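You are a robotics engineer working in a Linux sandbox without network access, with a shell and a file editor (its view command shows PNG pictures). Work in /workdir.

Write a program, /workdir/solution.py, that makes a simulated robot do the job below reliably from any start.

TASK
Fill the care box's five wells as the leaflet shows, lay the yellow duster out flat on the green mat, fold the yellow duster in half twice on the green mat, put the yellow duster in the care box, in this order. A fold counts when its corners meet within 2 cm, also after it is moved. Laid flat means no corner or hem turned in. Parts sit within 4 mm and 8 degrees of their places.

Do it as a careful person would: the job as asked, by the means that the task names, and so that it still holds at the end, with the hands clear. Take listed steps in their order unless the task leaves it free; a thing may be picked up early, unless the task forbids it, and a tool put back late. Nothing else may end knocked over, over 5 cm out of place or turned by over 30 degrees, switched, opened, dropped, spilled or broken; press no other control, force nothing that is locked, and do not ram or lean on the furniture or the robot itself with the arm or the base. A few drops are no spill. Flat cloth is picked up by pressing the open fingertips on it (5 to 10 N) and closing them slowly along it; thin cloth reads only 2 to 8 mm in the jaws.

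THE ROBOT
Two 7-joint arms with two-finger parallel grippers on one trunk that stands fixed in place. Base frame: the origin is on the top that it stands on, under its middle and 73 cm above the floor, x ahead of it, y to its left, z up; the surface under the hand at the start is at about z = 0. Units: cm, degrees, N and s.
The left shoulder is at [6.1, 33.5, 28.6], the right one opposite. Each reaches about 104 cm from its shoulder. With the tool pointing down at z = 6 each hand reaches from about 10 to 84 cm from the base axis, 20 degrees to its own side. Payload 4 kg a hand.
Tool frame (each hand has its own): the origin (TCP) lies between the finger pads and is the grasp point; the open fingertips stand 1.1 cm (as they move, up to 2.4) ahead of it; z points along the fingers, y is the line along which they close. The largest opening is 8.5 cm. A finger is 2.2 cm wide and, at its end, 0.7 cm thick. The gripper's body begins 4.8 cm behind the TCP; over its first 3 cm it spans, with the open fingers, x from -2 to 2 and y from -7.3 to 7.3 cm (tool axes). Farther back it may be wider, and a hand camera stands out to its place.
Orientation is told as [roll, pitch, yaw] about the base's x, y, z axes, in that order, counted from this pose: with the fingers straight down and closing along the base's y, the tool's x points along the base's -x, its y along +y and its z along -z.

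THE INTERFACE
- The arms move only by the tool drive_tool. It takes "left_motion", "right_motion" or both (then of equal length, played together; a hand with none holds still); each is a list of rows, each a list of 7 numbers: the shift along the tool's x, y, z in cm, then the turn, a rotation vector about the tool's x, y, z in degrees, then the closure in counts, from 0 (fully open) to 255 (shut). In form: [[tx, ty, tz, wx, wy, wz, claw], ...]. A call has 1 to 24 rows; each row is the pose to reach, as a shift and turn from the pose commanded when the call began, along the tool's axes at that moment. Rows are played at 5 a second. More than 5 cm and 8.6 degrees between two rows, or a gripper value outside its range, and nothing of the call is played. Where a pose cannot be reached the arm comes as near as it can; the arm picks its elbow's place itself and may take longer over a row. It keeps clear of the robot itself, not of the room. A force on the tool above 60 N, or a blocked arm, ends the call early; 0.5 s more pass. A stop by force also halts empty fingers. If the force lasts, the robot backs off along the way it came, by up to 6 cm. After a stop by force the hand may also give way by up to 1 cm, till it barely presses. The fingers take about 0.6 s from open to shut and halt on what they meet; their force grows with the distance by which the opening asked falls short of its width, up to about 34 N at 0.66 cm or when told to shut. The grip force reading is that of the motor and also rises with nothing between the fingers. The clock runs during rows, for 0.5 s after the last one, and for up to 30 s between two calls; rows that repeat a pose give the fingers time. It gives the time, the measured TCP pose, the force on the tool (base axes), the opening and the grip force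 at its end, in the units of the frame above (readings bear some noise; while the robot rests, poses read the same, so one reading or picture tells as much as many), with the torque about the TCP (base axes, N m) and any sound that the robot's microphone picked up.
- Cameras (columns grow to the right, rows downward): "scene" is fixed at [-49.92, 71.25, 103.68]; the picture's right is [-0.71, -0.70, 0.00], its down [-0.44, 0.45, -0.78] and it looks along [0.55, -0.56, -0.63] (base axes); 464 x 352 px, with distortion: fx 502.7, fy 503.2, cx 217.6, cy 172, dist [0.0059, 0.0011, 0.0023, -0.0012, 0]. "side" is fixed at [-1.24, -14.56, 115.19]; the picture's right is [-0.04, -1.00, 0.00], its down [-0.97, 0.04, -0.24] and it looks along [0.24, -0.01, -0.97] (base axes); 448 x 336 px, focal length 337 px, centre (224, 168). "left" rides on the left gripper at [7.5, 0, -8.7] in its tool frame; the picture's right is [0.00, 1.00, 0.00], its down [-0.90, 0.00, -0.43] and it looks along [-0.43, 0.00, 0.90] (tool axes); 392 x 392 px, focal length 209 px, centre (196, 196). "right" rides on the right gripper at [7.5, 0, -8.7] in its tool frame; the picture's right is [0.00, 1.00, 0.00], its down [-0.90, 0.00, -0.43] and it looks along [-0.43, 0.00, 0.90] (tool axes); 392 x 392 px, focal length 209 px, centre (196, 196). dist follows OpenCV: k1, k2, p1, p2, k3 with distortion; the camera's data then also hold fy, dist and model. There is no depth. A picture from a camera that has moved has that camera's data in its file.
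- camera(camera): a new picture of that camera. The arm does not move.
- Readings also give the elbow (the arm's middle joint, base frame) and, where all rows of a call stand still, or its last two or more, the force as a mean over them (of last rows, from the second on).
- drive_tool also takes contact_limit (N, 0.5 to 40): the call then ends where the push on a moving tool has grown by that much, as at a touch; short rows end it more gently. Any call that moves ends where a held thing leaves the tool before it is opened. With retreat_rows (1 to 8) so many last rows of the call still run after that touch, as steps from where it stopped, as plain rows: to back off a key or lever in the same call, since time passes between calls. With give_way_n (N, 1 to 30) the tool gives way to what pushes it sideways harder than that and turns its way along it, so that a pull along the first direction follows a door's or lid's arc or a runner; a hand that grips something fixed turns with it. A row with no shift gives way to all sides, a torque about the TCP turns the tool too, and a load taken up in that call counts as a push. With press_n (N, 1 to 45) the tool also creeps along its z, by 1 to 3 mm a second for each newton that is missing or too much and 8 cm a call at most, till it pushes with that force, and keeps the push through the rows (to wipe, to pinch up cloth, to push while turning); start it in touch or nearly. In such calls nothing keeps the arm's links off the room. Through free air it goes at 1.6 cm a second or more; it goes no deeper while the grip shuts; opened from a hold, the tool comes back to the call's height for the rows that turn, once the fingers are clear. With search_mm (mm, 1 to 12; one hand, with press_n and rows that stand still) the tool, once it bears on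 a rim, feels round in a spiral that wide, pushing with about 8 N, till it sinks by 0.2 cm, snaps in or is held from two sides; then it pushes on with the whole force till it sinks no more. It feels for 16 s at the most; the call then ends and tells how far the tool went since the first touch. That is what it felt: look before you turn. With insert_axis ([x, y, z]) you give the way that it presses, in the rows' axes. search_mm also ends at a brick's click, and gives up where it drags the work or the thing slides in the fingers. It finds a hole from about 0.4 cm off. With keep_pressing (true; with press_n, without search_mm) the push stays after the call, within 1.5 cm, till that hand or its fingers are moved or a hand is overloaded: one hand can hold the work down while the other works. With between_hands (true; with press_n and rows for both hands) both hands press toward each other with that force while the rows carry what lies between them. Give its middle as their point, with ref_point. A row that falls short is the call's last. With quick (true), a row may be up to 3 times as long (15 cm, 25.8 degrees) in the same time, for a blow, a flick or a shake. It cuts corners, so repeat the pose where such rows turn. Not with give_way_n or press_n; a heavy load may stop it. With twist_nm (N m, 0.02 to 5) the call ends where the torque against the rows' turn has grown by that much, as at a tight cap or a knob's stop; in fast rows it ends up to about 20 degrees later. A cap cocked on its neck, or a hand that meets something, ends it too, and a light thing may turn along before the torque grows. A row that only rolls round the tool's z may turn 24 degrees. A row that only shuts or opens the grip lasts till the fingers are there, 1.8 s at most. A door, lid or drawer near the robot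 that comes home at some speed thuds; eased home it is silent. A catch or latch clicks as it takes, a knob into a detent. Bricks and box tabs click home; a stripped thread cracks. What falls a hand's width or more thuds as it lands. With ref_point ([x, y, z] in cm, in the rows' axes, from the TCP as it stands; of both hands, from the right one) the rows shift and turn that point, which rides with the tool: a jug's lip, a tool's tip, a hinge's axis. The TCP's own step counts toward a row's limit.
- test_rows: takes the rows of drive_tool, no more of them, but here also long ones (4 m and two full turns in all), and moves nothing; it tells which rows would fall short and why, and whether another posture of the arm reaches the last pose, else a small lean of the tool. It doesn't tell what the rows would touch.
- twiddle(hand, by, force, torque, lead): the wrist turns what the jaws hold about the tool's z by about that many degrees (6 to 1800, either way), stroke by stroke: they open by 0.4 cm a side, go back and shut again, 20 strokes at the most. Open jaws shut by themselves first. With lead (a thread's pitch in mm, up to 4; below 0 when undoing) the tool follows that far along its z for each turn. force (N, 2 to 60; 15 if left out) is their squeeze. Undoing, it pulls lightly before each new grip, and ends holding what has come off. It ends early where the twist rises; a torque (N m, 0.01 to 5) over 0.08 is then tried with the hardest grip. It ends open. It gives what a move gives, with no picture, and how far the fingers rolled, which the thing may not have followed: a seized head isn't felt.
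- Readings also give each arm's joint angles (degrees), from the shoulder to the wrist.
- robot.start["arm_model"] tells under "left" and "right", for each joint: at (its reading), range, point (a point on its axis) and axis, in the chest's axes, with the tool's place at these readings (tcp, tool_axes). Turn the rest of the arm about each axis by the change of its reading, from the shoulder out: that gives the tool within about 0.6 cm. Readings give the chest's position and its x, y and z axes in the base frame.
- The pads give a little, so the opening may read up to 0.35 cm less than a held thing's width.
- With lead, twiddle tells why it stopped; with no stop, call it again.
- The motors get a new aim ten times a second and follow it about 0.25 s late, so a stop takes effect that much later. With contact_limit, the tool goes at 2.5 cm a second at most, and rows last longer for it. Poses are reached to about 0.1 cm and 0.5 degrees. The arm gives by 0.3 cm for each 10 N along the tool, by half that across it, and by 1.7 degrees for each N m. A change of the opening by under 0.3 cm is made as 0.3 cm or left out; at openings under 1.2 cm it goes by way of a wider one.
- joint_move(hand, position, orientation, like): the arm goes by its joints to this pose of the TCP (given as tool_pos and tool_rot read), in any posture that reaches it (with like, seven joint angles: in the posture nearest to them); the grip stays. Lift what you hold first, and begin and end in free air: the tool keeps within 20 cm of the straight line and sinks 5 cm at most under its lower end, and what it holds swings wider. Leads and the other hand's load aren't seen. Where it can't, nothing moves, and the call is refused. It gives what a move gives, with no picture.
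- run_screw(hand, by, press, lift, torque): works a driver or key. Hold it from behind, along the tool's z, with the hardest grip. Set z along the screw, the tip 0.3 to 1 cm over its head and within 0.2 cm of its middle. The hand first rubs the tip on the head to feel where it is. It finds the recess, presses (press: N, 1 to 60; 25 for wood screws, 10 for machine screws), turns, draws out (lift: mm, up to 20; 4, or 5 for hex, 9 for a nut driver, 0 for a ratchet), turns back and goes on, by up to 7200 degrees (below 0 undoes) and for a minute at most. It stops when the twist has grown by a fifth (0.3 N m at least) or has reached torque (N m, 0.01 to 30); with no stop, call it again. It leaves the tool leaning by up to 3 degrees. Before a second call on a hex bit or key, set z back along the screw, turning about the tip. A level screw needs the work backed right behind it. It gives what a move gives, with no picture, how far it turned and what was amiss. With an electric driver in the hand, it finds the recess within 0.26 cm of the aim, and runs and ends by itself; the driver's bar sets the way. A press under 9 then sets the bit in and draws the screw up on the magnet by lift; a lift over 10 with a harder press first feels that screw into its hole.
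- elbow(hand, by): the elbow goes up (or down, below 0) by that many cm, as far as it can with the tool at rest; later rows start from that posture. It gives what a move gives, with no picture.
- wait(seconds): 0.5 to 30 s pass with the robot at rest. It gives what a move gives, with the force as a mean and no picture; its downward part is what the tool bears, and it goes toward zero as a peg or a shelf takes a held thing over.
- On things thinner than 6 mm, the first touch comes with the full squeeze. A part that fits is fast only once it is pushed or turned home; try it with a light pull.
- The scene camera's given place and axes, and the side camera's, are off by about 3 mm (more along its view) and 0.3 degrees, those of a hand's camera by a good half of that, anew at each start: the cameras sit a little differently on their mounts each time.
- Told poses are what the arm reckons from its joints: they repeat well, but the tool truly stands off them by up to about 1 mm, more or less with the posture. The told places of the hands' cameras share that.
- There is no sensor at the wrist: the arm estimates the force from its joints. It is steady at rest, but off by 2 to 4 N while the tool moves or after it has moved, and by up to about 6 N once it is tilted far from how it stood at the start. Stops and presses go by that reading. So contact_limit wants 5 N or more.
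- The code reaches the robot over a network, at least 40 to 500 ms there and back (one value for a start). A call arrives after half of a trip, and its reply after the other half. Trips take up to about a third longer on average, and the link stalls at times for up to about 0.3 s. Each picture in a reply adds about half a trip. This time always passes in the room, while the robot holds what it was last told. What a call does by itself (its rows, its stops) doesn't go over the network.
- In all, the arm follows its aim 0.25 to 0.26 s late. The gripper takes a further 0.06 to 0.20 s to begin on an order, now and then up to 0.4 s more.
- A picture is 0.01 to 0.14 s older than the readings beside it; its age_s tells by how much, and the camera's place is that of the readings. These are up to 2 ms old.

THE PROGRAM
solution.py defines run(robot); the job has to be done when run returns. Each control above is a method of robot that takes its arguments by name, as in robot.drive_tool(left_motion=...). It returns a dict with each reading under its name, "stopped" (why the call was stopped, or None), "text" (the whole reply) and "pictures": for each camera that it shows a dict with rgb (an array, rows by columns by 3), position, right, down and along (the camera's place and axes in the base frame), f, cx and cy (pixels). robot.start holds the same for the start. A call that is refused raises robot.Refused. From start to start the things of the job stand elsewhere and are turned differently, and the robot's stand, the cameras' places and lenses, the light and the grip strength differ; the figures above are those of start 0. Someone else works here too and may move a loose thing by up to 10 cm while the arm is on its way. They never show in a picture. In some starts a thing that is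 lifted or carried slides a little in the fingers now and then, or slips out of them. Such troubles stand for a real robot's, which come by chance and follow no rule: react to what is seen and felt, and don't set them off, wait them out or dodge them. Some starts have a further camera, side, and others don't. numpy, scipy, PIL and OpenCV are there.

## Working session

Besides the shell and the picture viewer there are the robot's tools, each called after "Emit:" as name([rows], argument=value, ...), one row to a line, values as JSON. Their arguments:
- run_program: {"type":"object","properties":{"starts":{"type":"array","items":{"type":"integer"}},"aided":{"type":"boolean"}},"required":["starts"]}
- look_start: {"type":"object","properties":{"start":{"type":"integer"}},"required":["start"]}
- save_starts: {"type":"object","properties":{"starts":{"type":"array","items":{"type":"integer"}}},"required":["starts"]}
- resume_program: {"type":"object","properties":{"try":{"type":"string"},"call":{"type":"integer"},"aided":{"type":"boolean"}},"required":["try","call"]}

Start 0 reads:
clock: 0.0
left_tool_pos: [44.35, 12.13, 28.21]
left_tool_rot: [0.0, 0.0, 0.0]
left_wrist_force: [0.0, 0.0, 0.0]
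left_ft_torque: [0.0, 0.0, 0.0]
left_finger_gap: 8.52
left_grip_force: 0.1
left_joint angles: [7.1, 21.9, -30.7, 87.3, 11.4, 73.9, 140.8]
left_elbow: [21.3, 31.72, 67.8]
right_tool_pos: [46.13, -28.79, 32.57]
right_tool_rot: [0.0, 0.0, 0.0]
right_wrist_force: [0.0, 0.0, 0.0]
right_ft_torque: [0.0, 0.0, 0.0]
right_finger_gap: 8.52
right_grip_force: 0.0
right_joint angles: [-42.4, 33.8, -82.5, 86.6, 33.5, 88.6, 140.5]
right_elbow: [22.18, -49.2, 63.9]
chest position: [0.01, 0.0, 28.57]
chest axes: [[1.0, 0.0004, 0.0], [-0.0004, 1.0, 0.0], [0.0, 0.0, 1.0]]
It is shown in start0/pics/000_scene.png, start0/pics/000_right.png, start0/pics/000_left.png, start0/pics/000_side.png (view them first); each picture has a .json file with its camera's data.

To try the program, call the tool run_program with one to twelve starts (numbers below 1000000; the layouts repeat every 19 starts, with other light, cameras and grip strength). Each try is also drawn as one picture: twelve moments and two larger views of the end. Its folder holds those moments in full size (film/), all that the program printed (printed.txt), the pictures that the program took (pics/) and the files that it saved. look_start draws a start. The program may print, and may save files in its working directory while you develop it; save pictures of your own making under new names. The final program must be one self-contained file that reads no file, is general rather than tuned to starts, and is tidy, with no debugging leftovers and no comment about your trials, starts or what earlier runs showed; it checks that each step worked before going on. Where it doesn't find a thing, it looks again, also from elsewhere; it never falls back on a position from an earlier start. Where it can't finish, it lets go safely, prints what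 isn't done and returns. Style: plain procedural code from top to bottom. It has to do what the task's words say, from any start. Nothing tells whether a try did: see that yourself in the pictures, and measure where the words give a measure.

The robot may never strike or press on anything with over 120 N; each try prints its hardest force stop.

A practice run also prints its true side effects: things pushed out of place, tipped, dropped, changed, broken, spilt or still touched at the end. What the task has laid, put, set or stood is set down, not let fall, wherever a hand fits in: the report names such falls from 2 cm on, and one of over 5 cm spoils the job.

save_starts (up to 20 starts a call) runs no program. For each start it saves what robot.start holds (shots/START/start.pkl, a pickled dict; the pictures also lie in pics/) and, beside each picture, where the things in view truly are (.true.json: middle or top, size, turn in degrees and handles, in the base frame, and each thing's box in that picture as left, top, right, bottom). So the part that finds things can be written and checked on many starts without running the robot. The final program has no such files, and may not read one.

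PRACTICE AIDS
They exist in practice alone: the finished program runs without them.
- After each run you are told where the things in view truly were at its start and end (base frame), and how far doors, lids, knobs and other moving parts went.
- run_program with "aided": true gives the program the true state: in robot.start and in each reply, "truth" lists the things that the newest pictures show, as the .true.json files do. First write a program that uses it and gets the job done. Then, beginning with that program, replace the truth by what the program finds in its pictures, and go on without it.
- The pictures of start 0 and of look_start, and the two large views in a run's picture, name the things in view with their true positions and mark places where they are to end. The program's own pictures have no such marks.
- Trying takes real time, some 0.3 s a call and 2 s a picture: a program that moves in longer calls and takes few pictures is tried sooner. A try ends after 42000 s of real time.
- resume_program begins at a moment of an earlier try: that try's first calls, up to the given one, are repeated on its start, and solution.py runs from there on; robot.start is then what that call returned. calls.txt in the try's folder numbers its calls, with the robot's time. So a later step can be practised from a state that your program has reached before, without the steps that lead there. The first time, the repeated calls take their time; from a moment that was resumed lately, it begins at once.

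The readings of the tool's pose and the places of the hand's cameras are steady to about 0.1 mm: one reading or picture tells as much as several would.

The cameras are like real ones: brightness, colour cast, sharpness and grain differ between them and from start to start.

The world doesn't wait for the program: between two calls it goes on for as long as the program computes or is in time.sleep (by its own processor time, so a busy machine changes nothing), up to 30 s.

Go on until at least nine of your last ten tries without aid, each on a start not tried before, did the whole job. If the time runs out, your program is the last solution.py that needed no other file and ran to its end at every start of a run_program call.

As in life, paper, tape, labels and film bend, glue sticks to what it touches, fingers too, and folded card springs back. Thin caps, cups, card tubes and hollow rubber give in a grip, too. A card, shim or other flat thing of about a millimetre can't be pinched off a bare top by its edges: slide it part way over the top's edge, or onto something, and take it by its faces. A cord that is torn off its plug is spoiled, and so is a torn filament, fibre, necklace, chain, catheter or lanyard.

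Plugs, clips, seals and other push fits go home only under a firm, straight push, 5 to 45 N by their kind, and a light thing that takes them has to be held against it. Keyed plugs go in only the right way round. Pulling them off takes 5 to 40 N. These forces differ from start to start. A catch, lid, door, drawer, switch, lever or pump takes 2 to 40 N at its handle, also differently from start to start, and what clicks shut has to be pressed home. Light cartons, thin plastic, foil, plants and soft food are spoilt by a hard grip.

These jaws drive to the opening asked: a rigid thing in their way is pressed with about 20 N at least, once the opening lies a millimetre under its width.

```bash
cd /workdir; ls -laR . | head -50; for f in start0/pics/*.json; do echo $f; cat $f; echo; done; nproc; free -g; python3 -c "import cv2, numpy, scipy; print(cv2.__version__, numpy.__version__, scipy.__version__)"
```

```text
.:
total 16
drwxr-xr-x  4 agent agent 4096 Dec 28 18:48 .
drwxr-xr-x 22 root  root  4096 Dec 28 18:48 ..
drwxr-xr-x  2 agent agent 4096 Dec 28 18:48 pics
drwxr-xr-x  3 agent agent 4096 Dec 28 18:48 start0

./pics:
total 8
drwxr-xr-x 2 agent agent 4096 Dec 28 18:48 .
drwxr-xr-x 4 agent agent 4096 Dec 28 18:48 ..

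./start0:
total 12
drwxr-xr-x 3 agent agent 4096 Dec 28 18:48 .
drwxr-xr-x 4 agent agent 4096 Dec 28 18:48 ..
drwxr-xr-x 2 agent agent 4096 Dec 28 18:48 pics

./start0/pics:
total 968
drwxr-xr-x 2 agent agent   4096 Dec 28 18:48 .
drwxr-xr-x 3 agent agent   4096 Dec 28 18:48 ..
-rw-r--r-- 1 agent agent    192 Jan  1  1970 000_left.json
-rw-r--r-- 1 agent agent 229788 Jan  1  1970 000_left.png
-rw-r--r-- 1 agent agent    191 Jan  1  1970 000_right.json
-rw-r--r-- 1 agent agent 188934 Jan  1  1970 000_right.png
-rw-r--r-- 1 agent agent    276 Jan  1  1970 000_scene.json
-rw-r--r-- 1 agent agent 283007 Jan  1  1970 000_scene.png
-rw-r--r-- 1 agent agent    197 Jan  1  1970 000_side.json
-rw-r--r-- 1 agent agent 251613 Jan  1  1970 000_side.png
start0/pics/000_left.json
{"position": [36.82, 12.11, 36.91], "right": [-0.0015, 1.0, 0.0013], "down": [0.9033, 0.0008, 0.4291], "along": [0.4291, 0.0019, -0.9033], "f": 209.4, "cx": 196.0, "cy": 196.0, "age_s": 0.028}
start0/pics/000_right.json
{"position": [38.68, -28.79, 41.34], "right": [-0.0012, 1.0, 0.0011], "down": [0.903, 0.0007, 0.4295], "along": [0.4295, 0.0016, -0.903], "f": 209.4, "cx": 196.0, "cy": 196.0, "age_s": 0.023}
start0/pics/000_scene.json
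{"position": [-49.92, 71.25, 103.68], "right": [-0.7125, -0.7017, 0.0], "down": [-0.4386, 0.4454, -0.7805], "along": [0.5477, -0.5561, -0.6251], "f": 502.7, "cx": 217.6, "cy": 172.0, "fy": 503.2, "dist": [0.0059, 0.0011, 0.0023, -0.0012, 0], "model": "radial", "age_s": 0.053}
start0/pics/000_side.json
{"position": [-1.24, -14.56, 115.19], "right": [-0.0425, -0.9991, 0.0], "down": [-0.9689, 0.0412, -0.2441], "along": [0.2439, -0.0104, -0.9698], "f": 337.3, "cx": 224.0, "cy": 168.0, "age_s": 0.11}
2
               total        used        free      shared  buff/cache   available
Mem:               3           0           3           0           0           3
Swap:              0           0           0
4.12.0 2.3.5 1.16.1
```

View /workdir/start0/pics/000_scene.png

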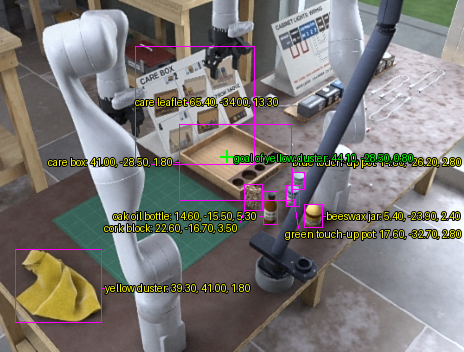

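View /workdir/start0/pics/000_side.png

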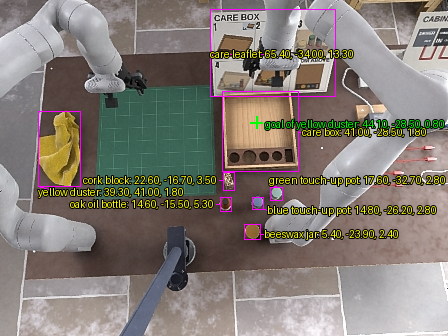

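View /workdir/start0/pics/000_left.png

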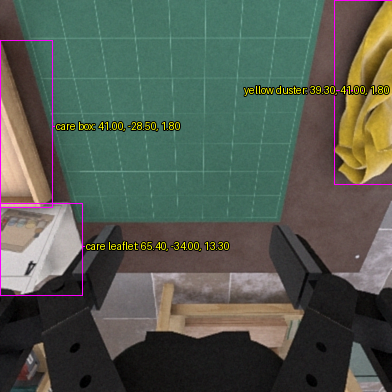

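View /workdir/start0/pics/000_right.png

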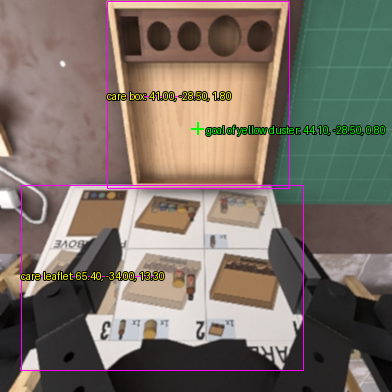

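Emit:
save_starts(starts=[0,1,2,3,4,5,6,7,8,9,10,11,12,13,14,15,16,17,18])

```text
shots/0: start.pkl, pics/000_scene.true.json, pics/000_right.true.json, pics/000_left.true.json, pics/000_side.true.json
shots/1: start.pkl, pics/000_scene.true.json, pics/000_right.true.json, pics/000_left.true.json, pics/000_side.true.json
shots/2: start.pkl, pics/000_scene.true.json, pics/000_right.true.json, pics/000_left.true.json, pics/000_side.true.json
shots/3: start.pkl, pics/000_scene.true.json, pics/000_right.true.json, pics/000_left.true.json, pics/000_side.true.json
shots/4: start.pkl, pics/000_scene.true.json, pics/000_right.true.json, pics/000_left.true.json, pics/000_side.true.json
shots/5: start.pkl, pics/000_scene.true.json, pics/000_right.true.json, pics/000_left.true.json, pics/000_side.true.json
shots/6: start.pkl, pics/000_scene.true.json, pics/000_right.true.json, pics/000_left.true.json, pics/000_side.true.json
shots/7: start.pkl, pics/000_scene.true.json, pics/000_right.true.json, pics/000_left.true.json, pics/000_side.true.json
shots/8: start.pkl, pics/000_scene.true.json, pics/000_right.true.json, pics/000_left.true.json, pics/000_side.true.json
shots/9: start.pkl, pics/000_scene.true.json, pics/000_right.true.json, pics/000_left.true.json, pics/000_side.true.json
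shots/10: start.pkl, pics/000_scene.true.json, pics/000_right.true.json, pics/000_left.true.json, pics/000_side.true.json
shots/11: start.pkl, pics/000_scene.true.json, pics/000_right.true.json, pics/000_left.true.json, pics/000_side.true.json
shots/12: start.pkl, pics/000_scene.true.json, pics/000_right.true.json, pics/000_left.true.json, pics/000_side.true.json
shots/13: start.pkl, pics/000_scene.true.json, pics/000_right.true.json, pics/000_left.true.json, pics/000_side.true.json
shots/14: start.pkl, pics/000_scene.true.json, pics/000_right.true.json, pics/000_left.true.json, pics/000_side.true.json
shots/15: start.pkl, pics/000_scene.true.json, pics/000_right.true.json, pics/000_left.true.json, pics/000_side.true.json
shots/16: start.pkl, pics/000_scene.true.json, pics/000_right.true.json, pics/000_left.true.json, pics/000_side.true.json
shots/17: start.pkl, pics/000_scene.true.json, pics/000_right.true.json, pics/000_left.true.json, pics/000_side.true.json
shots/18: start.pkl, pics/000_scene.true.json, pics/000_right.true.json, pics/000_left.true.json, pics/000_side.true.json
```

```bash
cd /workdir; ls shots/0 shots/0/pics; cat shots/0/pics/000_scene.true.json; echo; python3 -c "
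import pickle
d=pickle.load(open('shots/0/start.pkl','rb'))
for k,v in d.items():
    if k=='pictures':
        for c,p in v.items(): print(c,{a:(b.shape if hasattr(b,'shape') and a=='rgb' else b) for a,b in p.items()})
    else: print(k,repr(v))
"
```

```text
shots/0:
pics
start.pkl

shots/0/pics:
000_left.json
000_left.png
000_left.true.json
000_right.json
000_right.png
000_right.true.json
000_scene.json
000_scene.png
000_scene.true.json
000_side.json
000_side.png
000_side.true.json
{"time_s": 0.0, "things": [{"name": "oak oil bottle", "centre": [14.6, -15.5, 5.3], "size": [3.6, 3.6, 10.6], "yaw": 42.0, "tilt": 0, "foot_top_z": [0.0, 10.6], "box": [263, 191, 277, 224]}, {"name": "beeswax jar", "centre": [5.4, -23.9, 2.4], "size": [4.8, 4.8, 4.8], "yaw": 27.0, "tilt": 0, "foot_top_z": [0.0, 4.8], "box": [304, 204, 322, 227]}, {"name": "green touch-up pot", "centre": [17.6, -32.7, 2.8], "size": [3.4, 3.4, 5.6], "yaw": -34.0, "tilt": 0, "foot_top_z": [0.0, 5.6], "box": [292, 172, 304, 189]}, {"name": "blue touch-up pot", "centre": [14.8, -26.2, 2.8], "size": [3.4, 3.4, 5.6], "yaw": -96.0, "tilt": 0, "foot_top_z": [0.0, 5.6], "box": [286, 185, 299, 206]}, {"name": "cork block", "centre": [22.6, -16.7, 3.5], "size": [2.4, 4.5, 7.0], "yaw": 106.0, "tilt": 0, "foot_top_z": [0.0, 7.0], "box": [244, 184, 262, 210]}, {"name": "yellow duster", "centre": [39.3, 41.0, 1.8], "corners": [[24.8, 43.5, 0.5], [23.5, 37.8, 1.0], [50.8, 40.0, 1.8], [42.0, 50.7, 0.1]], "top_z": 6.2, "own_corners": [[46.7, 43.2, 0.1], [38.9, 39.1, 1.3], [25.6, 41.4, 0.1], [42.0, 50.7, 0.1]], "lies_open": 0.3, "box": [15, 249, 101, 322]}, {"name": "green mat", "top": [39.5, 8.5, 0.2], "size": [42.0, 42.0], "yaw": -90.0}, {"name": "care box", "top": [44.1, -28.5, 0.8], "size": [23.4, 20.2], "yaw": -90.0}, {"name":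 "care leaflet", "centre": [65.4, -34.0, 13.3], "size": [42.0, 19.3, 26.5], "yaw": -90.0, "tilt": 0, "foot_top_z": [0.0, 26.5], "box": [135, 46, 254, 164]}, {"name": "care box", "centre": [41.0, -28.5, 1.8], "size": [25.0, 28.0, 3.6], "yaw": -90.0, "tilt": 0, "foot_top_z": [0.0, 3.6], "box": [179, 124, 291, 200]}]}
stopped None
text 'clock: 0.0\nleft_tool_pos: [44.35, 12.13, 28.21]\nleft_tool_rot: [0.0, 0.0, 0.0]\nleft_wrist_force: [0.0, 0.0, 0.0]\nleft_ft_torque: [0.0, 0.0, 0.0]\nleft_finger_gap: 8.52\nleft_grip_force: 0.1\nleft_joint angles: [7.1, 21.9, -30.7, 87.3, 11.4, 73.9, 140.8]\nleft_elbow: [21.3, 31.72, 67.8]\nright_tool_pos: [46.13, -28.79, 32.57]\nright_tool_rot: [0.0, 0.0, 0.0]\nright_wrist_force: [0.0, 0.0, 0.0]\nright_ft_torque: [0.0, 0.0, 0.0]\nright_finger_gap: 8.52\nright_grip_force: 0.0\nright_joint angles: [-42.4, 33.8, -82.5, 86.6, 33.5, 88.6, 140.5]\nright_elbow: [22.18, -49.2, 63.9]\nchest position: [0.01, 0.0, 28.57]\nchest axes: [[1.0, 0.0004, 0.0], [-0.0004, 1.0, 0.0], [0.0, 0.0, 1.0]]'
clock 0.0
left_tool_pos [44.35, 12.13, 28.21]
left_tool_rot [0.0, 0.0, 0.0]
left_wrist_force [0.0, 0.0, 0.0]
left_ft_torque [0.0, 0.0, 0.0]
left_finger_gap 8.52
left_grip_force 0.1
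left_joint angles [7.1, 21.9, -30.7, 87.3, 11.4, 73.9, 140.8]
left_elbow [21.3, 31.72, 67.8]
right_tool_pos [46.13, -28.79, 32.57]
right_tool_rot [0.0, 0.0, 0.0]
right_wrist_force [0.0, 0.0, 0.0]
right_ft_torque [0.0, 0.0, 0.0]
right_finger_gap 8.52
right_grip_force 0.0
right_joint angles [-42.4, 33.8, -82.5, 86.6, 33.5, 88.6, 140.5]
right_elbow [22.18, -49.2, 63.9]
chest position [0.01, 0.0, 28.57]
chest axes [[1.0, 0.0004, 0.0], [-0.0004, 1.0, 0.0], [0.0, 0.0, 1.0]]
scene {'position': array([-49.92,  71.25, 103.68]), 'right': array([-0.7125, -0.7017,  0.    ]), 'down': array([-0.4386,  0.4454, -0.7805]), 'along': array([ 0.5477, -0.5561, -0.6251]), 'f': 502.7, 'cx': 217.6, 'cy': 172.0, 'fy': 503.2, 'dist': array([ 0.0059,  0.0011,  0.0023, -0.0012,  0.    ]), 'model': 'radial', 'age_s': 0.053, 'rgb': (352, 464, 3)}
right {'position': array([ 38.68, -28.79,  41.34]), 'right': array([-0.0012,  1.    ,  0.0011]), 'down': array([9.030e-01, 7.000e-04, 4.295e-01]), 'along': array([ 0.4295,  0.0016, -0.903 ]), 'f': 209.4, 'cx': 196.0, 'cy': 196.0, 'age_s': 0.023, 'rgb': (392, 392, 3)}
left {'position': array([36.82, 12.11, 36.91]), 'right': array([-0.0015,  1.    ,  0.0013]), 'down': array([9.033e-01, 8.000e-04, 4.291e-01]), 'along': array([ 0.4291,  0.0019, -0.9033]), 'f': 209.4, 'cx': 196.0, 'cy': 196.0, 'age_s': 0.028, 'rgb': (392, 392, 3)}
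side {'position': array([ -1.24, -14.56, 115.19]), 'right': array([-0.0425, -0.9991,  0.    ]), 'down': array([-0.9689,  0.0412, -0.2441]), 'along': array([ 0.2439, -0.0104, -0.9698]), 'f': 337.3, 'cx': 224.0, 'cy': 168.0, 'age_s': 0.11, 'rgb': (336, 448, 3)}
arm_model {'left': {'at': [7.08, 21.88, -30.74, 87.32, 11.45, 73.93, 140.8], 'range': [[-175.0, 175.0], [-126.0, 126.0], [-175.0, 175.0], [2.0, 145.0], [-175.0, 175.0], [-117.0, 117.0], [-175.0, 175.0]], 'point': [[6.0, 33.0, -12.83], [6.07, 33.53, 0.0], [13.92, 33.2, 19.53], [21.34, 31.73, 39.17], [36.5, 18.57, 33.53], [44.38, 12.12, 30.6], [44.37, 12.11, 13.85]], 'axis': [[0.0, 0.0, -1.0], [0.1233, 0.9924, 0.0], [0.3698, -0.046, 0.928], [0.5767, 0.7945, -0.1905], [0.745, -0.6071, -0.2766], [0.6318, 0.7752, 0.0003], [0.0003, 0.0001, -1.0]], 'slides': [False, False, False, False, False, False, False], 'tcp': [44.38, 12.11, -0.35], 'tool_axes': [[-1.0, -0.0003, -0.0003], [-0.0003, 1.0, 0.0001], [0.0003, 0.0001, -1.0]]}, 'right': {'at': [-42.35, 33.82, -82.46, 86.56, 33.54, 88.65, 140.51], 'range': [[-175.0, 175.0], [-126.0, 126.0], [-175.0, 175.0], [2.0, 145.0], [-175.0, 175.0], [-117.0, 117.0], [-175.0, 175.0]], 'point': [[6.0, -33.0, -12.83], [5.64, -33.4, 0.0], [13.86, -41.76, 17.48], [22.18, -49.23, 35.31], [37.94, -35.57, 35.18], [46.1, -28.82, 34.94], [46.1, -28.81, 18.19]], 'axis': [[0.0, 0.0, 1.0], [0.6737, 0.739, 0.0], [-0.4113, 0.375, -0.8308], [-0.5203, 0.6518, 0.5518], [-0.7718, -0.6355, 0.0231], [-0.6357, 0.7719, -0.0007], [-0.0009, 0.0002, 1.0]], 'slides': [False, False, False, False, False, False, False], 'tcp': [46.12, -28.81, 3.99], 'tool_axes': [[-1.0, 0.0003, -0.0009], [0.0003, 1.0, -0.0002], [0.0009, -0.0002, -1.0]]}}
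```

```bash
cd /workdir; mkdir -p dev v; cat > dev/mont.py <<'E'
import cv2, numpy as np
def mont(ims, cols, name, scale=1, labels=None):
    ims=[cv2.resize(i,None,fx=scale,fy=scale,interpolation=cv2.INTER_CUBIC if scale>1 else cv2.INTER_AREA) if scale!=1 else i.copy() for i in ims]
    h=max(i.shape[0] for i in ims); w=max(i.shape[1] for i in ims)
    rows=(len(ims)+cols-1)//cols
    out=np.zeros((rows*h,cols*w,3),np.uint8)
    for k,i in enumerate(ims):
        if i.ndim==2: i=np.dstack([i]*3)
        i=np.ascontiguousarray(i)
        if labels: cv2.putText(i,str(labels[k]),(3,14),0,0.5,(255,0,255),1)
        out[k//cols*h:k//cols*h+i.shape[0],k%cols*w:k%cols*w+i.shape[1]]=i
    cv2.imwrite(name,out[:,:,::-1])
E
python3 -c "
import pickle,json,sys
sys.path.insert(0,'dev')
from mont import *
D=[pickle.load(open(f'shots/{s}/start.pkl','rb')) for s in range(19)]
for s,d in enumerate(D):
    print('---',s,list(d['pictures']),d['left_tool_pos'],d['right_tool_pos'],d['chest position'], d['pictures']['scene']['position'], d['pictures']['left']['f'])
    T={}
    for c in d['pictures']:
        for t in json.load(open(f'shots/{s}/pics/000_{c}.true.json'))['things']:
            T[t['name']+('T' if 'top' in t else '')]=t
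    print('; '.join(f\"{k[:9]} {t.get('centre',t.get('top'))} {t.get('yaw','')}\" for k,t in T.items()))
mont([d['pictures']['side']['rgb'] for d in D[:12] if 'side' in d['pictures']],4,'v/a.png',labels=list(range(19)))
mont([d['pictures']['scene']['rgb'] for d in D[:12]],4,'v/b.png',labels=list(range(19)))
"
```

```text
--- 0 ['scene', 'right', 'left', 'side'] [44.35, 12.13, 28.21] [46.13, -28.79, 32.57] [0.01, 0.0, 28.57] [-49.92  71.25 103.68] 209.4
oak oil b [14.6, -15.5, 5.3] 42.0; beeswax j [5.4, -23.9, 2.4] 27.0; green tou [17.6, -32.7, 2.8] -34.0; blue touc [14.8, -26.2, 2.8] -96.0; cork bloc [22.6, -16.7, 3.5] 106.0; yellow du [39.3, 41.0, 1.8] ; green mat [39.5, 8.5, 0.2] -90.0; care boxT [44.1, -28.5, 0.8] -90.0; care leaf [65.4, -34.0, 13.3] -90.0; care box [41.0, -28.5, 1.8] -90.0
--- 1 ['scene', 'right', 'left', 'side'] [53.77, 25.59, 24.46] [43.55, -14.86, 27.7] [0.01, -0.0, 28.59] [-26.94  66.01 130.79] 209.4
oak oil b [6.6, -23.9, 5.3] -45.0; beeswax j [13.6, -23.2, 2.4] -16.0; green tou [10.3, -12.3, 2.8] -127.0; blue touc [21.2, -28.5, 2.8] -79.0; cork bloc [22.1, -17.3, 3.5] -139.0; yellow du [32.5, 42.0, 1.8] ; green mat [39.5, 13.5, 0.2] -90.0; care boxT [44.1, -23.5, 0.8] -90.0; care box [41.0, -23.5, 1.8] -90.0; care leaf [65.4, -29.0, 13.3] -90.0
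--- 2 ['scene', 'right', 'left', 'side'] [44.4, 54.97, 31.29] [37.61, -0.63, 25.56] [-0.01, -0.01, 28.59] [-42.59 -76.86 161.43] 209.4
oak oil b [4.2, -15.2, 5.3] 3.0; beeswax j [20.5, -6.7, 2.4] -96.0; green tou [11.3, 6.7, 2.8] -121.0; blue touc [10.2, -4.6, 2.8] 34.0; cork bloc [19.7, -15.2, 3.5] -5.0; yellow du [36.1, 59.7, 1.5] ; green mat [39.5, 23.5, 0.2] -90.0; care boxT [44.1, -13.5, 0.8] -90.0; care box [41.0, -13.5, 1.8] -90.0; care leaf [65.4, -19.0, 13.3] -90.0
--- 3 ['scene', 'right', 'left', 'side'] [47.06, 41.51, 34.6] [44.82, -10.31, 31.79] [-0.01, 0.0, 28.57] [83.01 61.87 80.52] 209.4
oak oil b [14.6, -27.8, 5.3] -8.0; beeswax j [27.3, -42.5, 2.4] 67.0; green tou [13.8, 6.9, 2.8] -33.0; blue touc [17.2, -8.5, 2.8] 113.0; cork bloc [16.9, -20.5, 3.5] -62.0; yellow du [32.2, 60.8, 1.7] ; green mat [39.5, 23.5, 0.2] -90.0; care boxT [44.1, -13.5, 0.8] -90.0; care box [41.0, -13.5, 1.8] -90.0; care leaf [65.4, -19.0, 13.3] -90.0
--- 4 ['scene', 'right', 'left', 'side'] [37.23, 49.74, 31.82] [37.06, 6.94, 35.08] [0.01, 0.01, 28.58] [-43.03 124.16 146.01] 209.4
oak oil b [8.3, -6.4, 5.3] -131.0; beeswax j [24.4, -23.1, 2.4] 80.0; green tou [20.0, 1.1, 2.8] -134.0; blue touc [14.3, -14.5, 2.8] -64.0; cork bloc [8.1, 13.3, 3.5] -71.0; yellow du [31.9, 61.7, 1.8] ; green mat [39.5, 33.5, 0.2] -90.0; care boxT [44.1, -3.5, 0.8] -90.0; care box [41.0, -3.5, 1.8] -90.0; care leaf [65.4, -9.0, 13.3] -90.0
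--- 5 ['scene', 'right', 'left', 'side'] [51.28, 53.69, 24.42] [37.38, 4.44, 30.88] [-0.01, 0.0, 28.56] [ 19.96 -65.47  67.5 ] 209.4
oak oil b [23.9, -24.1, 5.3] 55.0; beeswax j [20.0, 6.2, 2.4] -49.0; green tou [22.3, -9.0, 2.8] 164.0; blue touc [11.6, -13.8, 2.8] 58.0; cork bloc [15.7, -24.3, 3.5] -144.0; yellow du [37.6, 67.8, 1.8] ; green mat [39.5, 33.5, 0.2] -90.0; care boxT [44.1, -3.5, 0.8] -90.0; care box [41.0, -3.5, 1.8] -90.0; care leaf [65.4, -9.0, 13.3] -90.0
--- 6 ['scene', 'right', 'left', 'side'] [50.15, 21.0, 29.94] [44.04, -13.16, 31.65] [0.01, 0.0, 28.57] [-40.05 112.25 150.91] 209.4
oak oil b [22.8, -27.4, 5.3] -136.0; beeswax j [5.6, -11.6, 2.4] 79.0; green tou [1.1, -20.2, 2.8] 138.0; blue touc [39.3, -42.7, 2.8] 47.0; cork bloc [9.5, 2.5, 3.5] -35.0; yellow du [27.6, 51.5, 1.4] ; green mat [39.5, 13.5, 0.2] -90.0; care boxT [44.1, -23.5, 0.8] -90.0; care box [41.0, -23.5, 1.8] -90.0; care leaf [65.4, -29.0, 13.3] -90.0
--- 7 ['scene', 'right', 'left', 'side'] [41.73, 19.37, 28.99] [43.29, -15.53, 24.85] [0.01, 0.0, 28.58] [ 31.5  -86.6   67.95] 209.4
oak oil b [13.2, -15.5, 5.3] -144.0; beeswax j [20.5, -39.7, 2.4] -94.0; green tou [22.1, -25.7, 2.8] -173.0; blue touc [19.7, -11.7, 2.8] 8.0; cork bloc [36.1, -39.4, 3.5] -93.0; yellow du [33.1, 50.7, 1.7] ; green mat [39.5, 13.5, 0.2] -90.0; care boxT [44.1, -23.5, 0.8] -90.0; care box [41.0, -23.5, 1.8] -90.0; care leaf [65.4, -29.0, 13.3] -90.0
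--- 8 ['scene', 'right', 'left', 'side'] [49.04, 42.13, 27.52] [37.54, 1.22, 33.96] [-0.01, -0.01, 28.58] [-65.84 -94.39 132.57] 209.4
oak oil b [6.7, -11.4, 5.3] -142.0; beeswax j [21.1, -8.2, 2.4] 174.0; green tou [37.5, -34.0, 2.8] 168.0; blue touc [7.4, -18.3, 2.8] 38.0; cork bloc [9.6, 3.9, 3.5] -55.0; yellow du [31.6, 59.4, 1.8] ; green mat [39.5, 23.5, 0.2] -90.0; care boxT [44.1, -13.5, 0.8] -90.0; care box [41.0, -13.5, 1.8] -90.0; care leaf [65.4, -19.0, 13.3] -90.0
--- 9 ['scene', 'right', 'left', 'side'] [36.91, 50.67, 32.21] [37.48, 3.62, 29.23] [-0.01, -0.0, 28.58] [-102.6   168.99  140.14] 209.4
oak oil b [6.3, -22.3, 5.3] -80.0; beeswax j [11.0, -4.2, 2.4] -41.0; green tou [10.7, 20.4, 2.8] -115.0; blue touc [14.9, -25.3, 2.8] 19.0; cork bloc [10.5, 5.3, 3.5] -165.0; yellow du [27.6, 65.2, 1.4] ; green mat [34.5, 28.5, 0.2] -90.0; care boxT [39.1, -8.5, 0.8] -90.0; care box [36.0, -8.5, 1.8] -90.0; care leaf [60.4, -14.0, 13.3] -90.0
--- 10 ['scene', 'right', 'left', 'side'] [38.61, 49.45, 35.11] [37.28, 5.5, 33.17] [-0.0, -0.01, 28.58] [ 54.63 -46.59  87.42] 209.4
oak oil b [21.7, -25.6, 5.3] 153.0; beeswax j [1.4, 11.4, 2.4] 41.0; green tou [10.1, 10.2, 2.8] 60.0; blue touc [6.2, -9.4, 2.8] -155.0; cork bloc [17.7, 5.9, 3.5] 155.0; yellow du [37.9, 67.2, 1.8] ; green mat [39.5, 33.5, 0.2] -90.0; care boxT [44.1, -3.5, 0.8] -90.0; care box [41.0, -3.5, 1.8] -90.0; care leaf [65.4, -9.0, 13.3] -90.0
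--- 11 ['scene', 'right', 'left', 'side'] [42.46, 46.14, 33.93] [37.6, 0.82, 30.82] [-0.01, -0.01, 28.59] [106.37  10.49  72.37] 209.4
oak oil b [16.0, -5.3, 5.3] 88.0; beeswax j [9.0, -7.3, 2.4] 81.0; green tou [15.5, -23.0, 2.8] 50.0; blue touc [4.2, 10.0, 2.8] -114.0; cork bloc [7.8, -17.2, 3.5] 1.0; yellow du [21.0, 59.2, 1.7] ; green mat [34.5, 28.5, 0.2] -90.0; care boxT [39.1, -8.5, 0.8] -90.0; care box [36.0, -8.5, 1.8] -90.0; care leaf [60.4, -14.0, 13.3] -90.0
--- 12 ['scene', 'right', 'left', 'side'] [37.84, 54.93, 31.76] [37.31, 4.79, 25.99] [-0.0, -0.02, 28.59] [-57.84 112.68 147.19] 209.4
oak oil b [14.4, -23.6, 5.3] 76.0; beeswax j [20.8, -3.0, 2.4] 146.0; green tou [7.4, 13.9, 2.8] -128.0; blue touc [7.0, -7.4, 2.8] -159.0; cork bloc [14.4, -11.4, 3.5] -142.0; yellow du [37.2, 61.8, 1.8] ; green mat [39.5, 33.5, 0.2] -90.0; care boxT [44.1, -3.5, 0.8] -90.0; care box [41.0, -3.5, 1.8] -90.0; care leaf [65.4, -9.0, 13.3] -90.0
--- 13 ['scene', 'right', 'left', 'side'] [51.51, 27.25, 28.19] [43.27, -15.57, 30.89] [0.01, 0.0, 28.57] [-3.56 66.53 84.86] 209.4
oak oil b [35.3, -44.0, 5.3] -168.0; beeswax j [4.9, -15.7, 2.4] -130.0; green tou [17.3, -11.8, 2.8] 87.0; blue touc [0.1, -23.7, 2.8] 130.0; cork bloc [17.7, -23.7, 3.5] 18.0; yellow du [29.3, 51.0, 1.7] ; green mat [34.5, 18.5, 0.2] -90.0; care boxT [39.1, -18.5, 0.8] -90.0; care leaf [60.4, -24.0, 13.3] -90.0; care box [36.0, -18.5, 1.8] -90.0
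--- 14 ['scene', 'right', 'left', 'side'] [44.96, 60.34, 26.57] [37.41, 4.22, 24.88] [-0.01, -0.0, 28.6] [-43.07 -94.6  133.04] 209.4
oak oil b [12.6, 6.4, 5.3] -121.0; beeswax j [14.8, -5.8, 2.4] -123.0; green tou [19.1, 4.5, 2.8] 4.0; blue touc [29.9, -23.8, 2.8] 30.0; cork bloc [3.4, -11.9, 3.5] 131.0; yellow du [28.9, 66.1, 1.8] ; green mat [39.5, 33.5, 0.2] -90.0; care boxT [44.1, -3.5, 0.8] -90.0; care box [41.0, -3.5, 1.8] -90.0; care leaf [65.4, -9.0, 13.3] -90.0
--- 15 ['scene', 'right', 'left', 'side'] [43.64, 45.01, 30.0] [37.42, -4.03, 30.62] [0.02, -0.0, 28.59] [ 63.16 -43.09  93.43] 209.4
oak oil b [33.7, -38.8, 5.3] 158.0; beeswax j [20.3, -3.8, 2.4] 140.0; green tou [13.4, 12.3, 2.8] 133.0; blue touc [19.9, -28.2, 2.8] -1.0; cork bloc [6.0, 7.6, 3.5] 9.0; yellow du [28.3, 57.9, 1.7] ; green mat [39.5, 23.5, 0.2] -90.0; care boxT [44.1, -13.5, 0.8] -90.0; care box [41.0, -13.5, 1.8] -90.0; care leaf [65.4, -19.0, 13.3] -90.0
--- 16 ['scene', 'right', 'left', 'side'] [43.85, 49.38, 29.55] [37.57, -2.53, 31.58] [-0.0, 0.0, 28.59] [ -16.01 -126.92  123.13] 209.4
oak oil b [23.2, -9.2, 5.3] -17.0; beeswax j [2.2, -15.4, 2.4] -58.0; green tou [8.7, 16.0, 2.8] 105.0; blue touc [29.1, -38.6, 2.8] -22.0; cork bloc [18.8, -17.6, 3.5] 98.0; yellow du [29.9, 54.4, 2.0] ; green mat [39.5, 23.5, 0.2] -90.0; care boxT [44.1, -13.5, 0.8] -90.0; care box [41.0, -13.5, 1.8] -90.0; care leaf [65.4, -19.0, 13.3] -90.0
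--- 17 ['scene', 'right', 'left', 'side'] [52.12, 46.06, 29.26] [37.48, -3.11, 30.43] [0.01, -0.01, 28.57] [-40.36  83.65 120.05] 209.4
oak oil b [7.0, -8.1, 5.3] 6.0; beeswax j [22.0, -36.8, 2.4] -178.0; green tou [0.6, -24.5, 2.8] -6.0; blue touc [11.0, 6.1, 2.8] 116.0; cork bloc [18.5, -16.0, 3.5] -6.0; yellow du [31.4, 52.7, 1.6] ; green mat [39.5, 18.5, 0.2] -90.0; care boxT [44.1, -18.5, 0.8] -90.0; care box [41.0, -18.5, 1.8] -90.0; care leaf [65.4, -24.0, 13.3] -90.0
--- 18 ['scene', 'right', 'left', 'side'] [51.71, 44.39, 24.76] [45.77, -4.32, 25.67] [-0.0, -0.0, 28.59] [-21.31  55.81  93.38] 209.4
oak oil b [32.1, -41.7, 5.3] 61.0; beeswax j [10.3, -9.4, 2.4] 162.0; green tou [6.7, 12.7, 2.8] 60.0; blue touc [7.3, -23.7, 2.8] -172.0; cork bloc [17.3, -22.6, 3.5] -180.0; yellow du [30.6, 48.8, 1.8] ; green mat [34.5, 18.5, 0.2] -90.0; care boxT [39.1, -18.5, 0.8] -90.0; care leaf [60.4, -24.0, 13.3] -90.0; care box [36.0, -18.5, 1.8] -90.0
```

View /workdir/v/a.png

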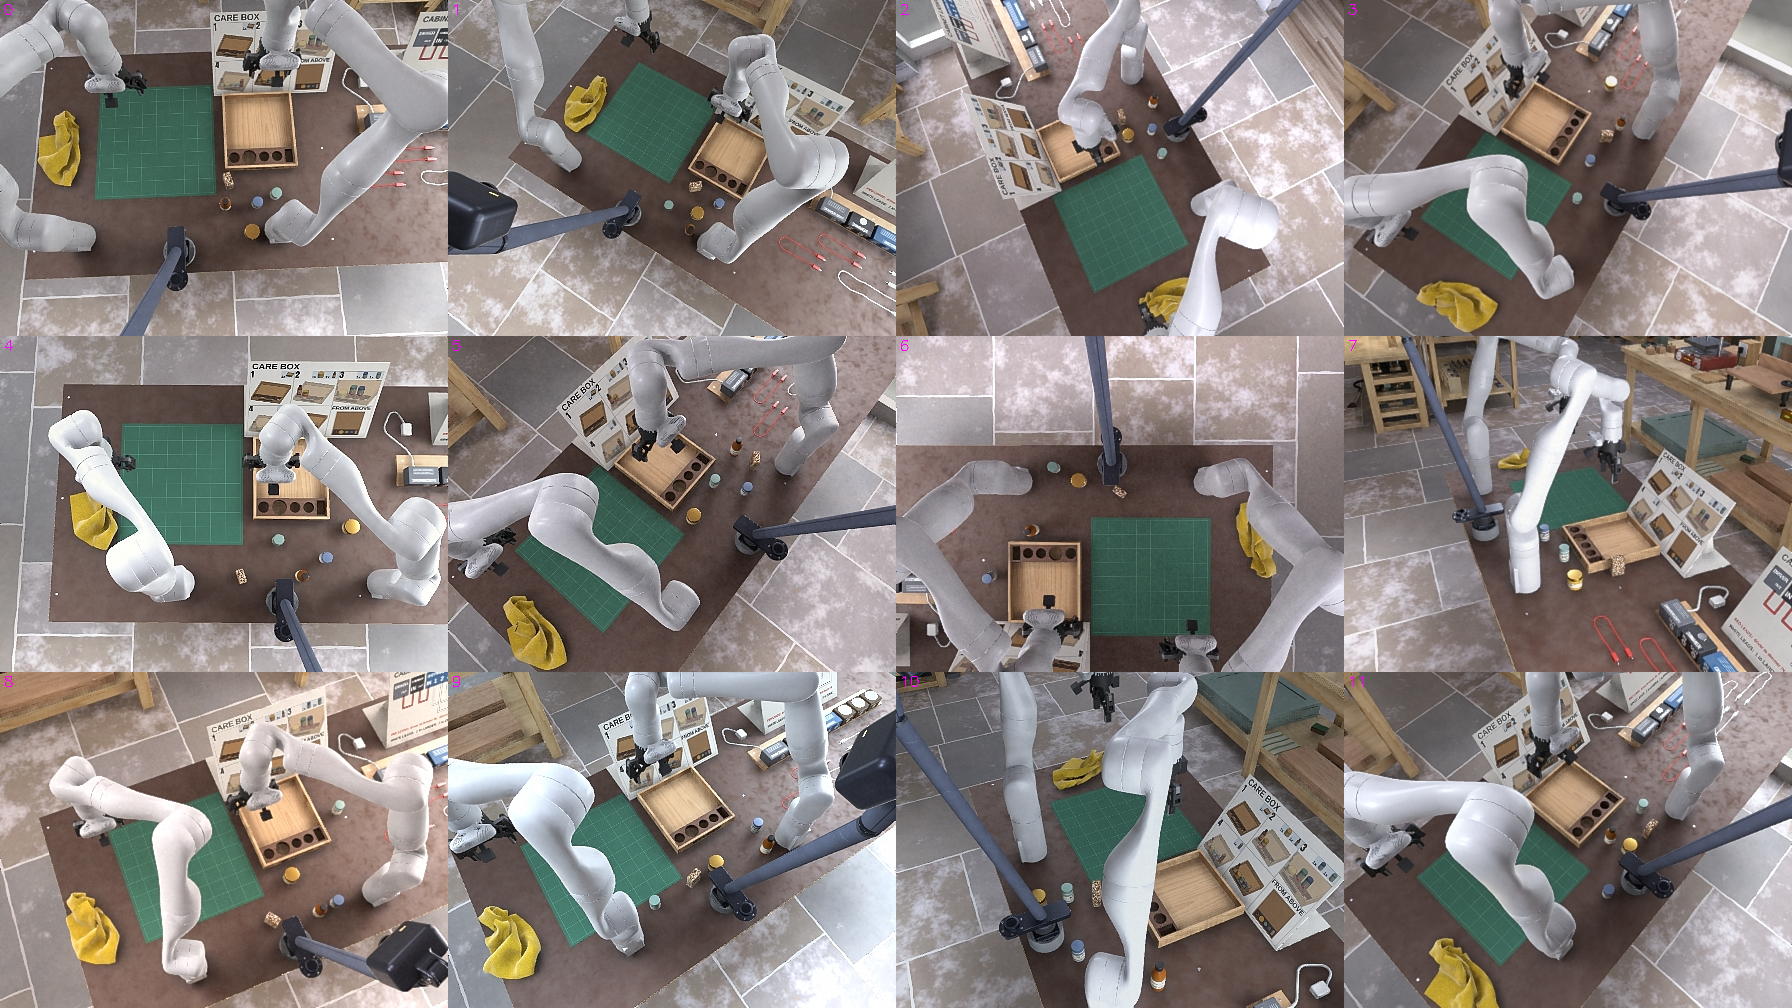

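View /workdir/v/b.png

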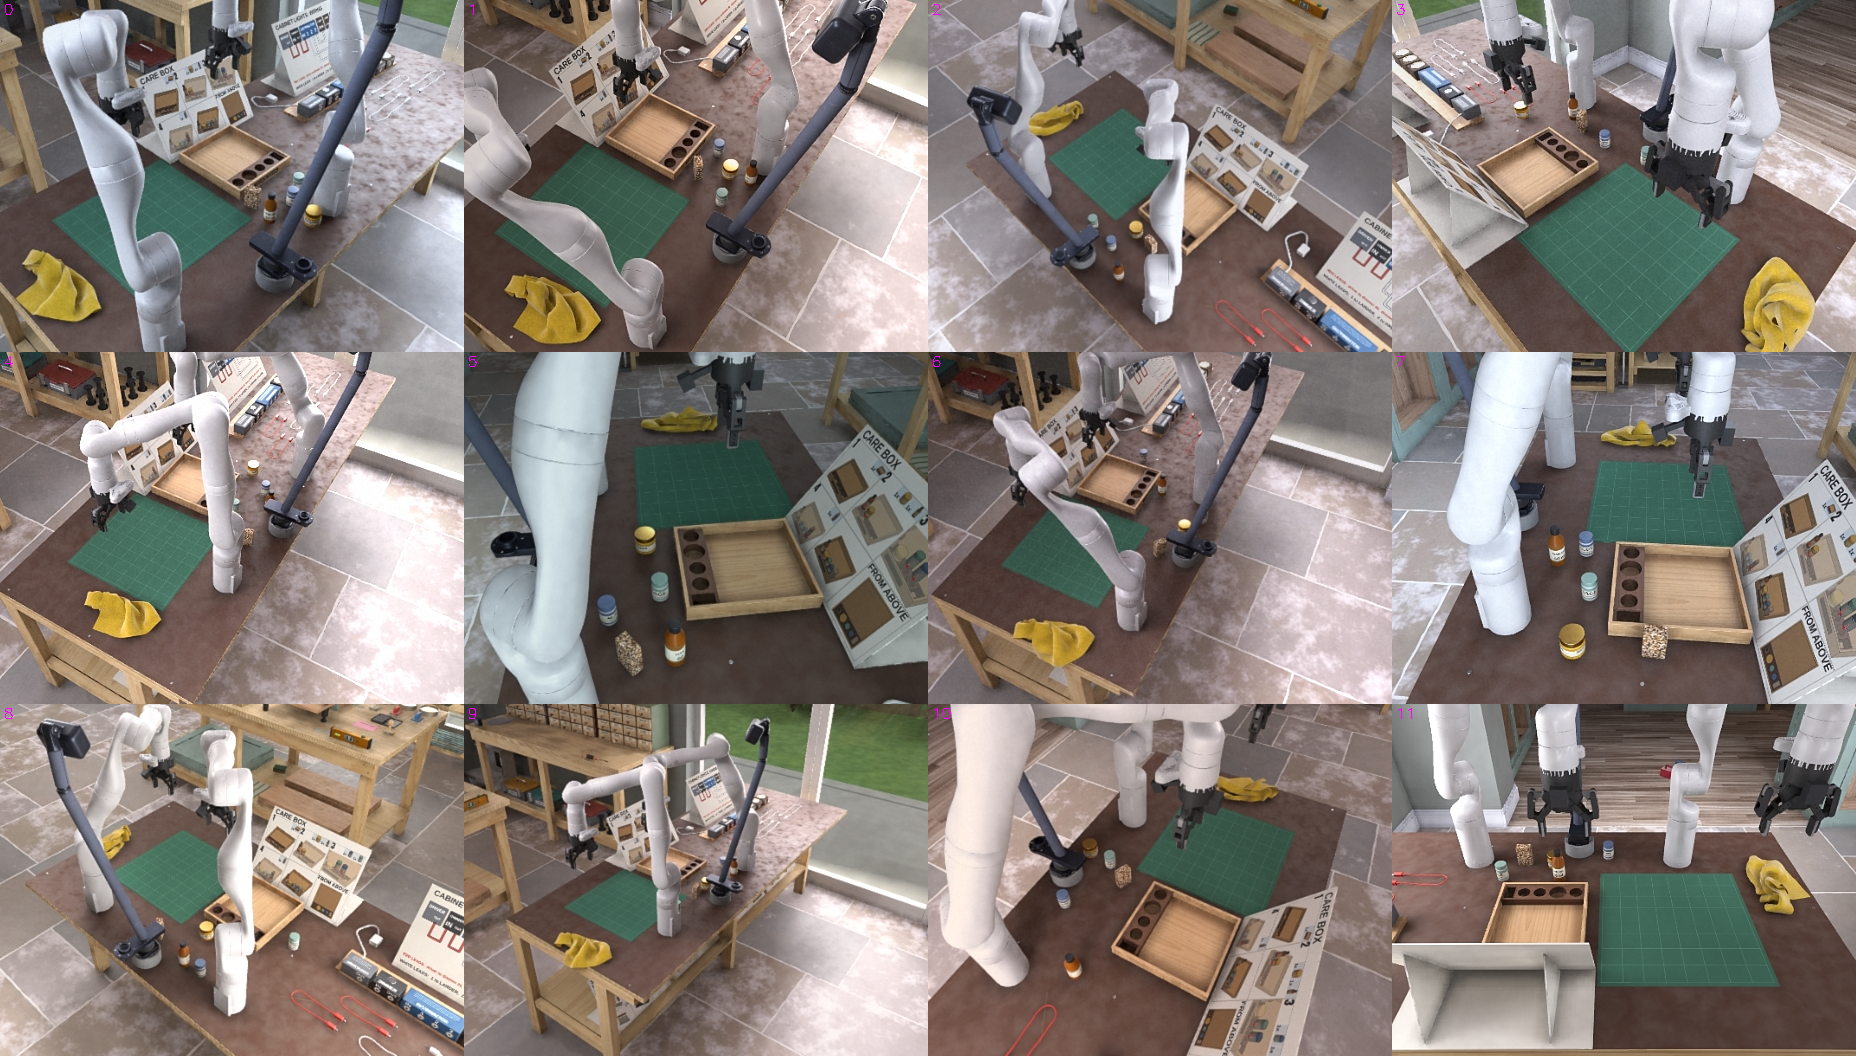

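```bash
cd /workdir; python3 -c "
import pickle,json,sys
sys.path.insert(0,'dev')
from mont import *
D=[pickle.load(open(f'shots/{s}/start.pkl','rb')) for s in range(19)]
for s,d in enumerate(D):
    T={}
    for c in d['pictures']:
        for t in json.load(open(f'shots/{s}/pics/000_{c}.true.json'))['things']:
            T[t['name']+('T' if 'top' in t else '')]=t
    t=T['yellow duster']; print(s,t['own_corners'],t['top_z'],t['lies_open'], set(T)-{'oak oil bottle','beeswax jar','green touch-up pot','blue touch-up pot','cork block','yellow duster','green matT','care boxT','care box','care leaflet'})
mont([d['pictures']['right']['rgb'] for d in D[:15]],5,'v/a.png',labels=list(range(19)))
"
```

```text
0 [[46.7, 43.2, 0.1], [38.9, 39.1, 1.3], [25.6, 41.4, 0.1], [42.0, 50.7, 0.1]] 6.2 0.3 set()
1 [[41.5, 45.8, 0.1], [32.3, 39.0, 0.1], [19.2, 40.4, 0.1], [35.4, 51.7, 0.1]] 7.5 0.33 set()
2 [[44.3, 60.2, 0.1], [35.4, 55.1, 0.1], [23.4, 60.8, 0.1], [39.6, 67.0, -4.5]] 5.2 0.32 set()
3 [[40.7, 66.2, 0.1], [33.2, 57.6, 0.2], [18.7, 56.3, 0.1], [33.5, 67.2, -4.9]] 6.9 0.3 set()
4 [[38.9, 64.1, 0.1], [30.9, 62.0, 0.1], [19.3, 60.1, 0.1], [34.8, 71.3, 0.1]] 6.0 0.3 set()
5 [[46.4, 68.7, 0.1], [36.5, 67.8, 0.3], [23.8, 70.0, 0.1], [43.3, 73.4, 0.1]] 7.1 0.29 set()
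6 [[35.0, 56.0, 0.1], [27.0, 50.6, 0.4], [15.2, 47.2, 0.1], [29.0, 56.9, -5.9]] 5.5 0.3 set()
7 [[40.7, 51.5, 0.1], [32.2, 49.3, 1.0], [19.3, 51.5, 0.1], [38.0, 54.9, 1.2]] 7.2 0.27 set()
8 [[38.8, 63.4, 0.1], [32.6, 56.1, 0.1], [20.1, 58.3, 0.1], [35.5, 66.8, -3.7]] 5.4 0.3 set()
9 [[35.3, 69.5, 0.1], [26.4, 64.6, 0.1], [16.4, 64.1, 0.1], [29.7, 72.5, -4.5]] 5.5 0.32 set()
10 [[43.8, 71.5, 0.1], [37.8, 66.5, 0.3], [25.7, 63.7, 0.1], [36.2, 77.9, -0.3]] 7.0 0.31 set()
11 [[29.1, 60.4, 0.1], [20.1, 58.9, 0.1], [8.2, 60.8, 0.1], [24.6, 69.7, 0.1]] 6.4 0.31 set()
12 [[45.1, 65.4, 0.1], [36.6, 61.1, 0.1], [23.2, 60.0, 0.1], [39.8, 70.2, 0.1]] 6.1 0.29 set()
13 [[36.3, 57.5, 0.1], [29.7, 48.1, 0.1], [17.6, 46.9, 0.1], [28.9, 61.1, 0.1]] 6.1 0.31 set()
14 [[37.5, 70.1, 0.1], [31.5, 62.0, 0.1], [17.4, 65.9, 0.1], [32.8, 75.5, 0.4]] 7.3 0.32 set()
15 [[37.9, 57.7, 0.1], [27.7, 54.1, 0.5], [15.9, 63.0, 0.1], [36.1, 65.1, 0.1]] 5.5 0.33 set()
16 [[37.3, 57.9, 0.1], [29.4, 54.6, 0.8], [18.2, 54.1, 0.1], [33.0, 62.6, 0.1]] 6.7 0.29 set()
17 [[38.8, 55.0, 0.1], [31.0, 49.7, 0.1], [16.8, 51.7, 0.1], [34.5, 62.8, -0.2]] 6.3 0.31 set()
18 [[39.3, 51.4, 0.1], [29.5, 47.0, 0.1], [17.3, 49.3, 0.1], [35.0, 56.7, 0.1]] 6.4 0.31 set()
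```

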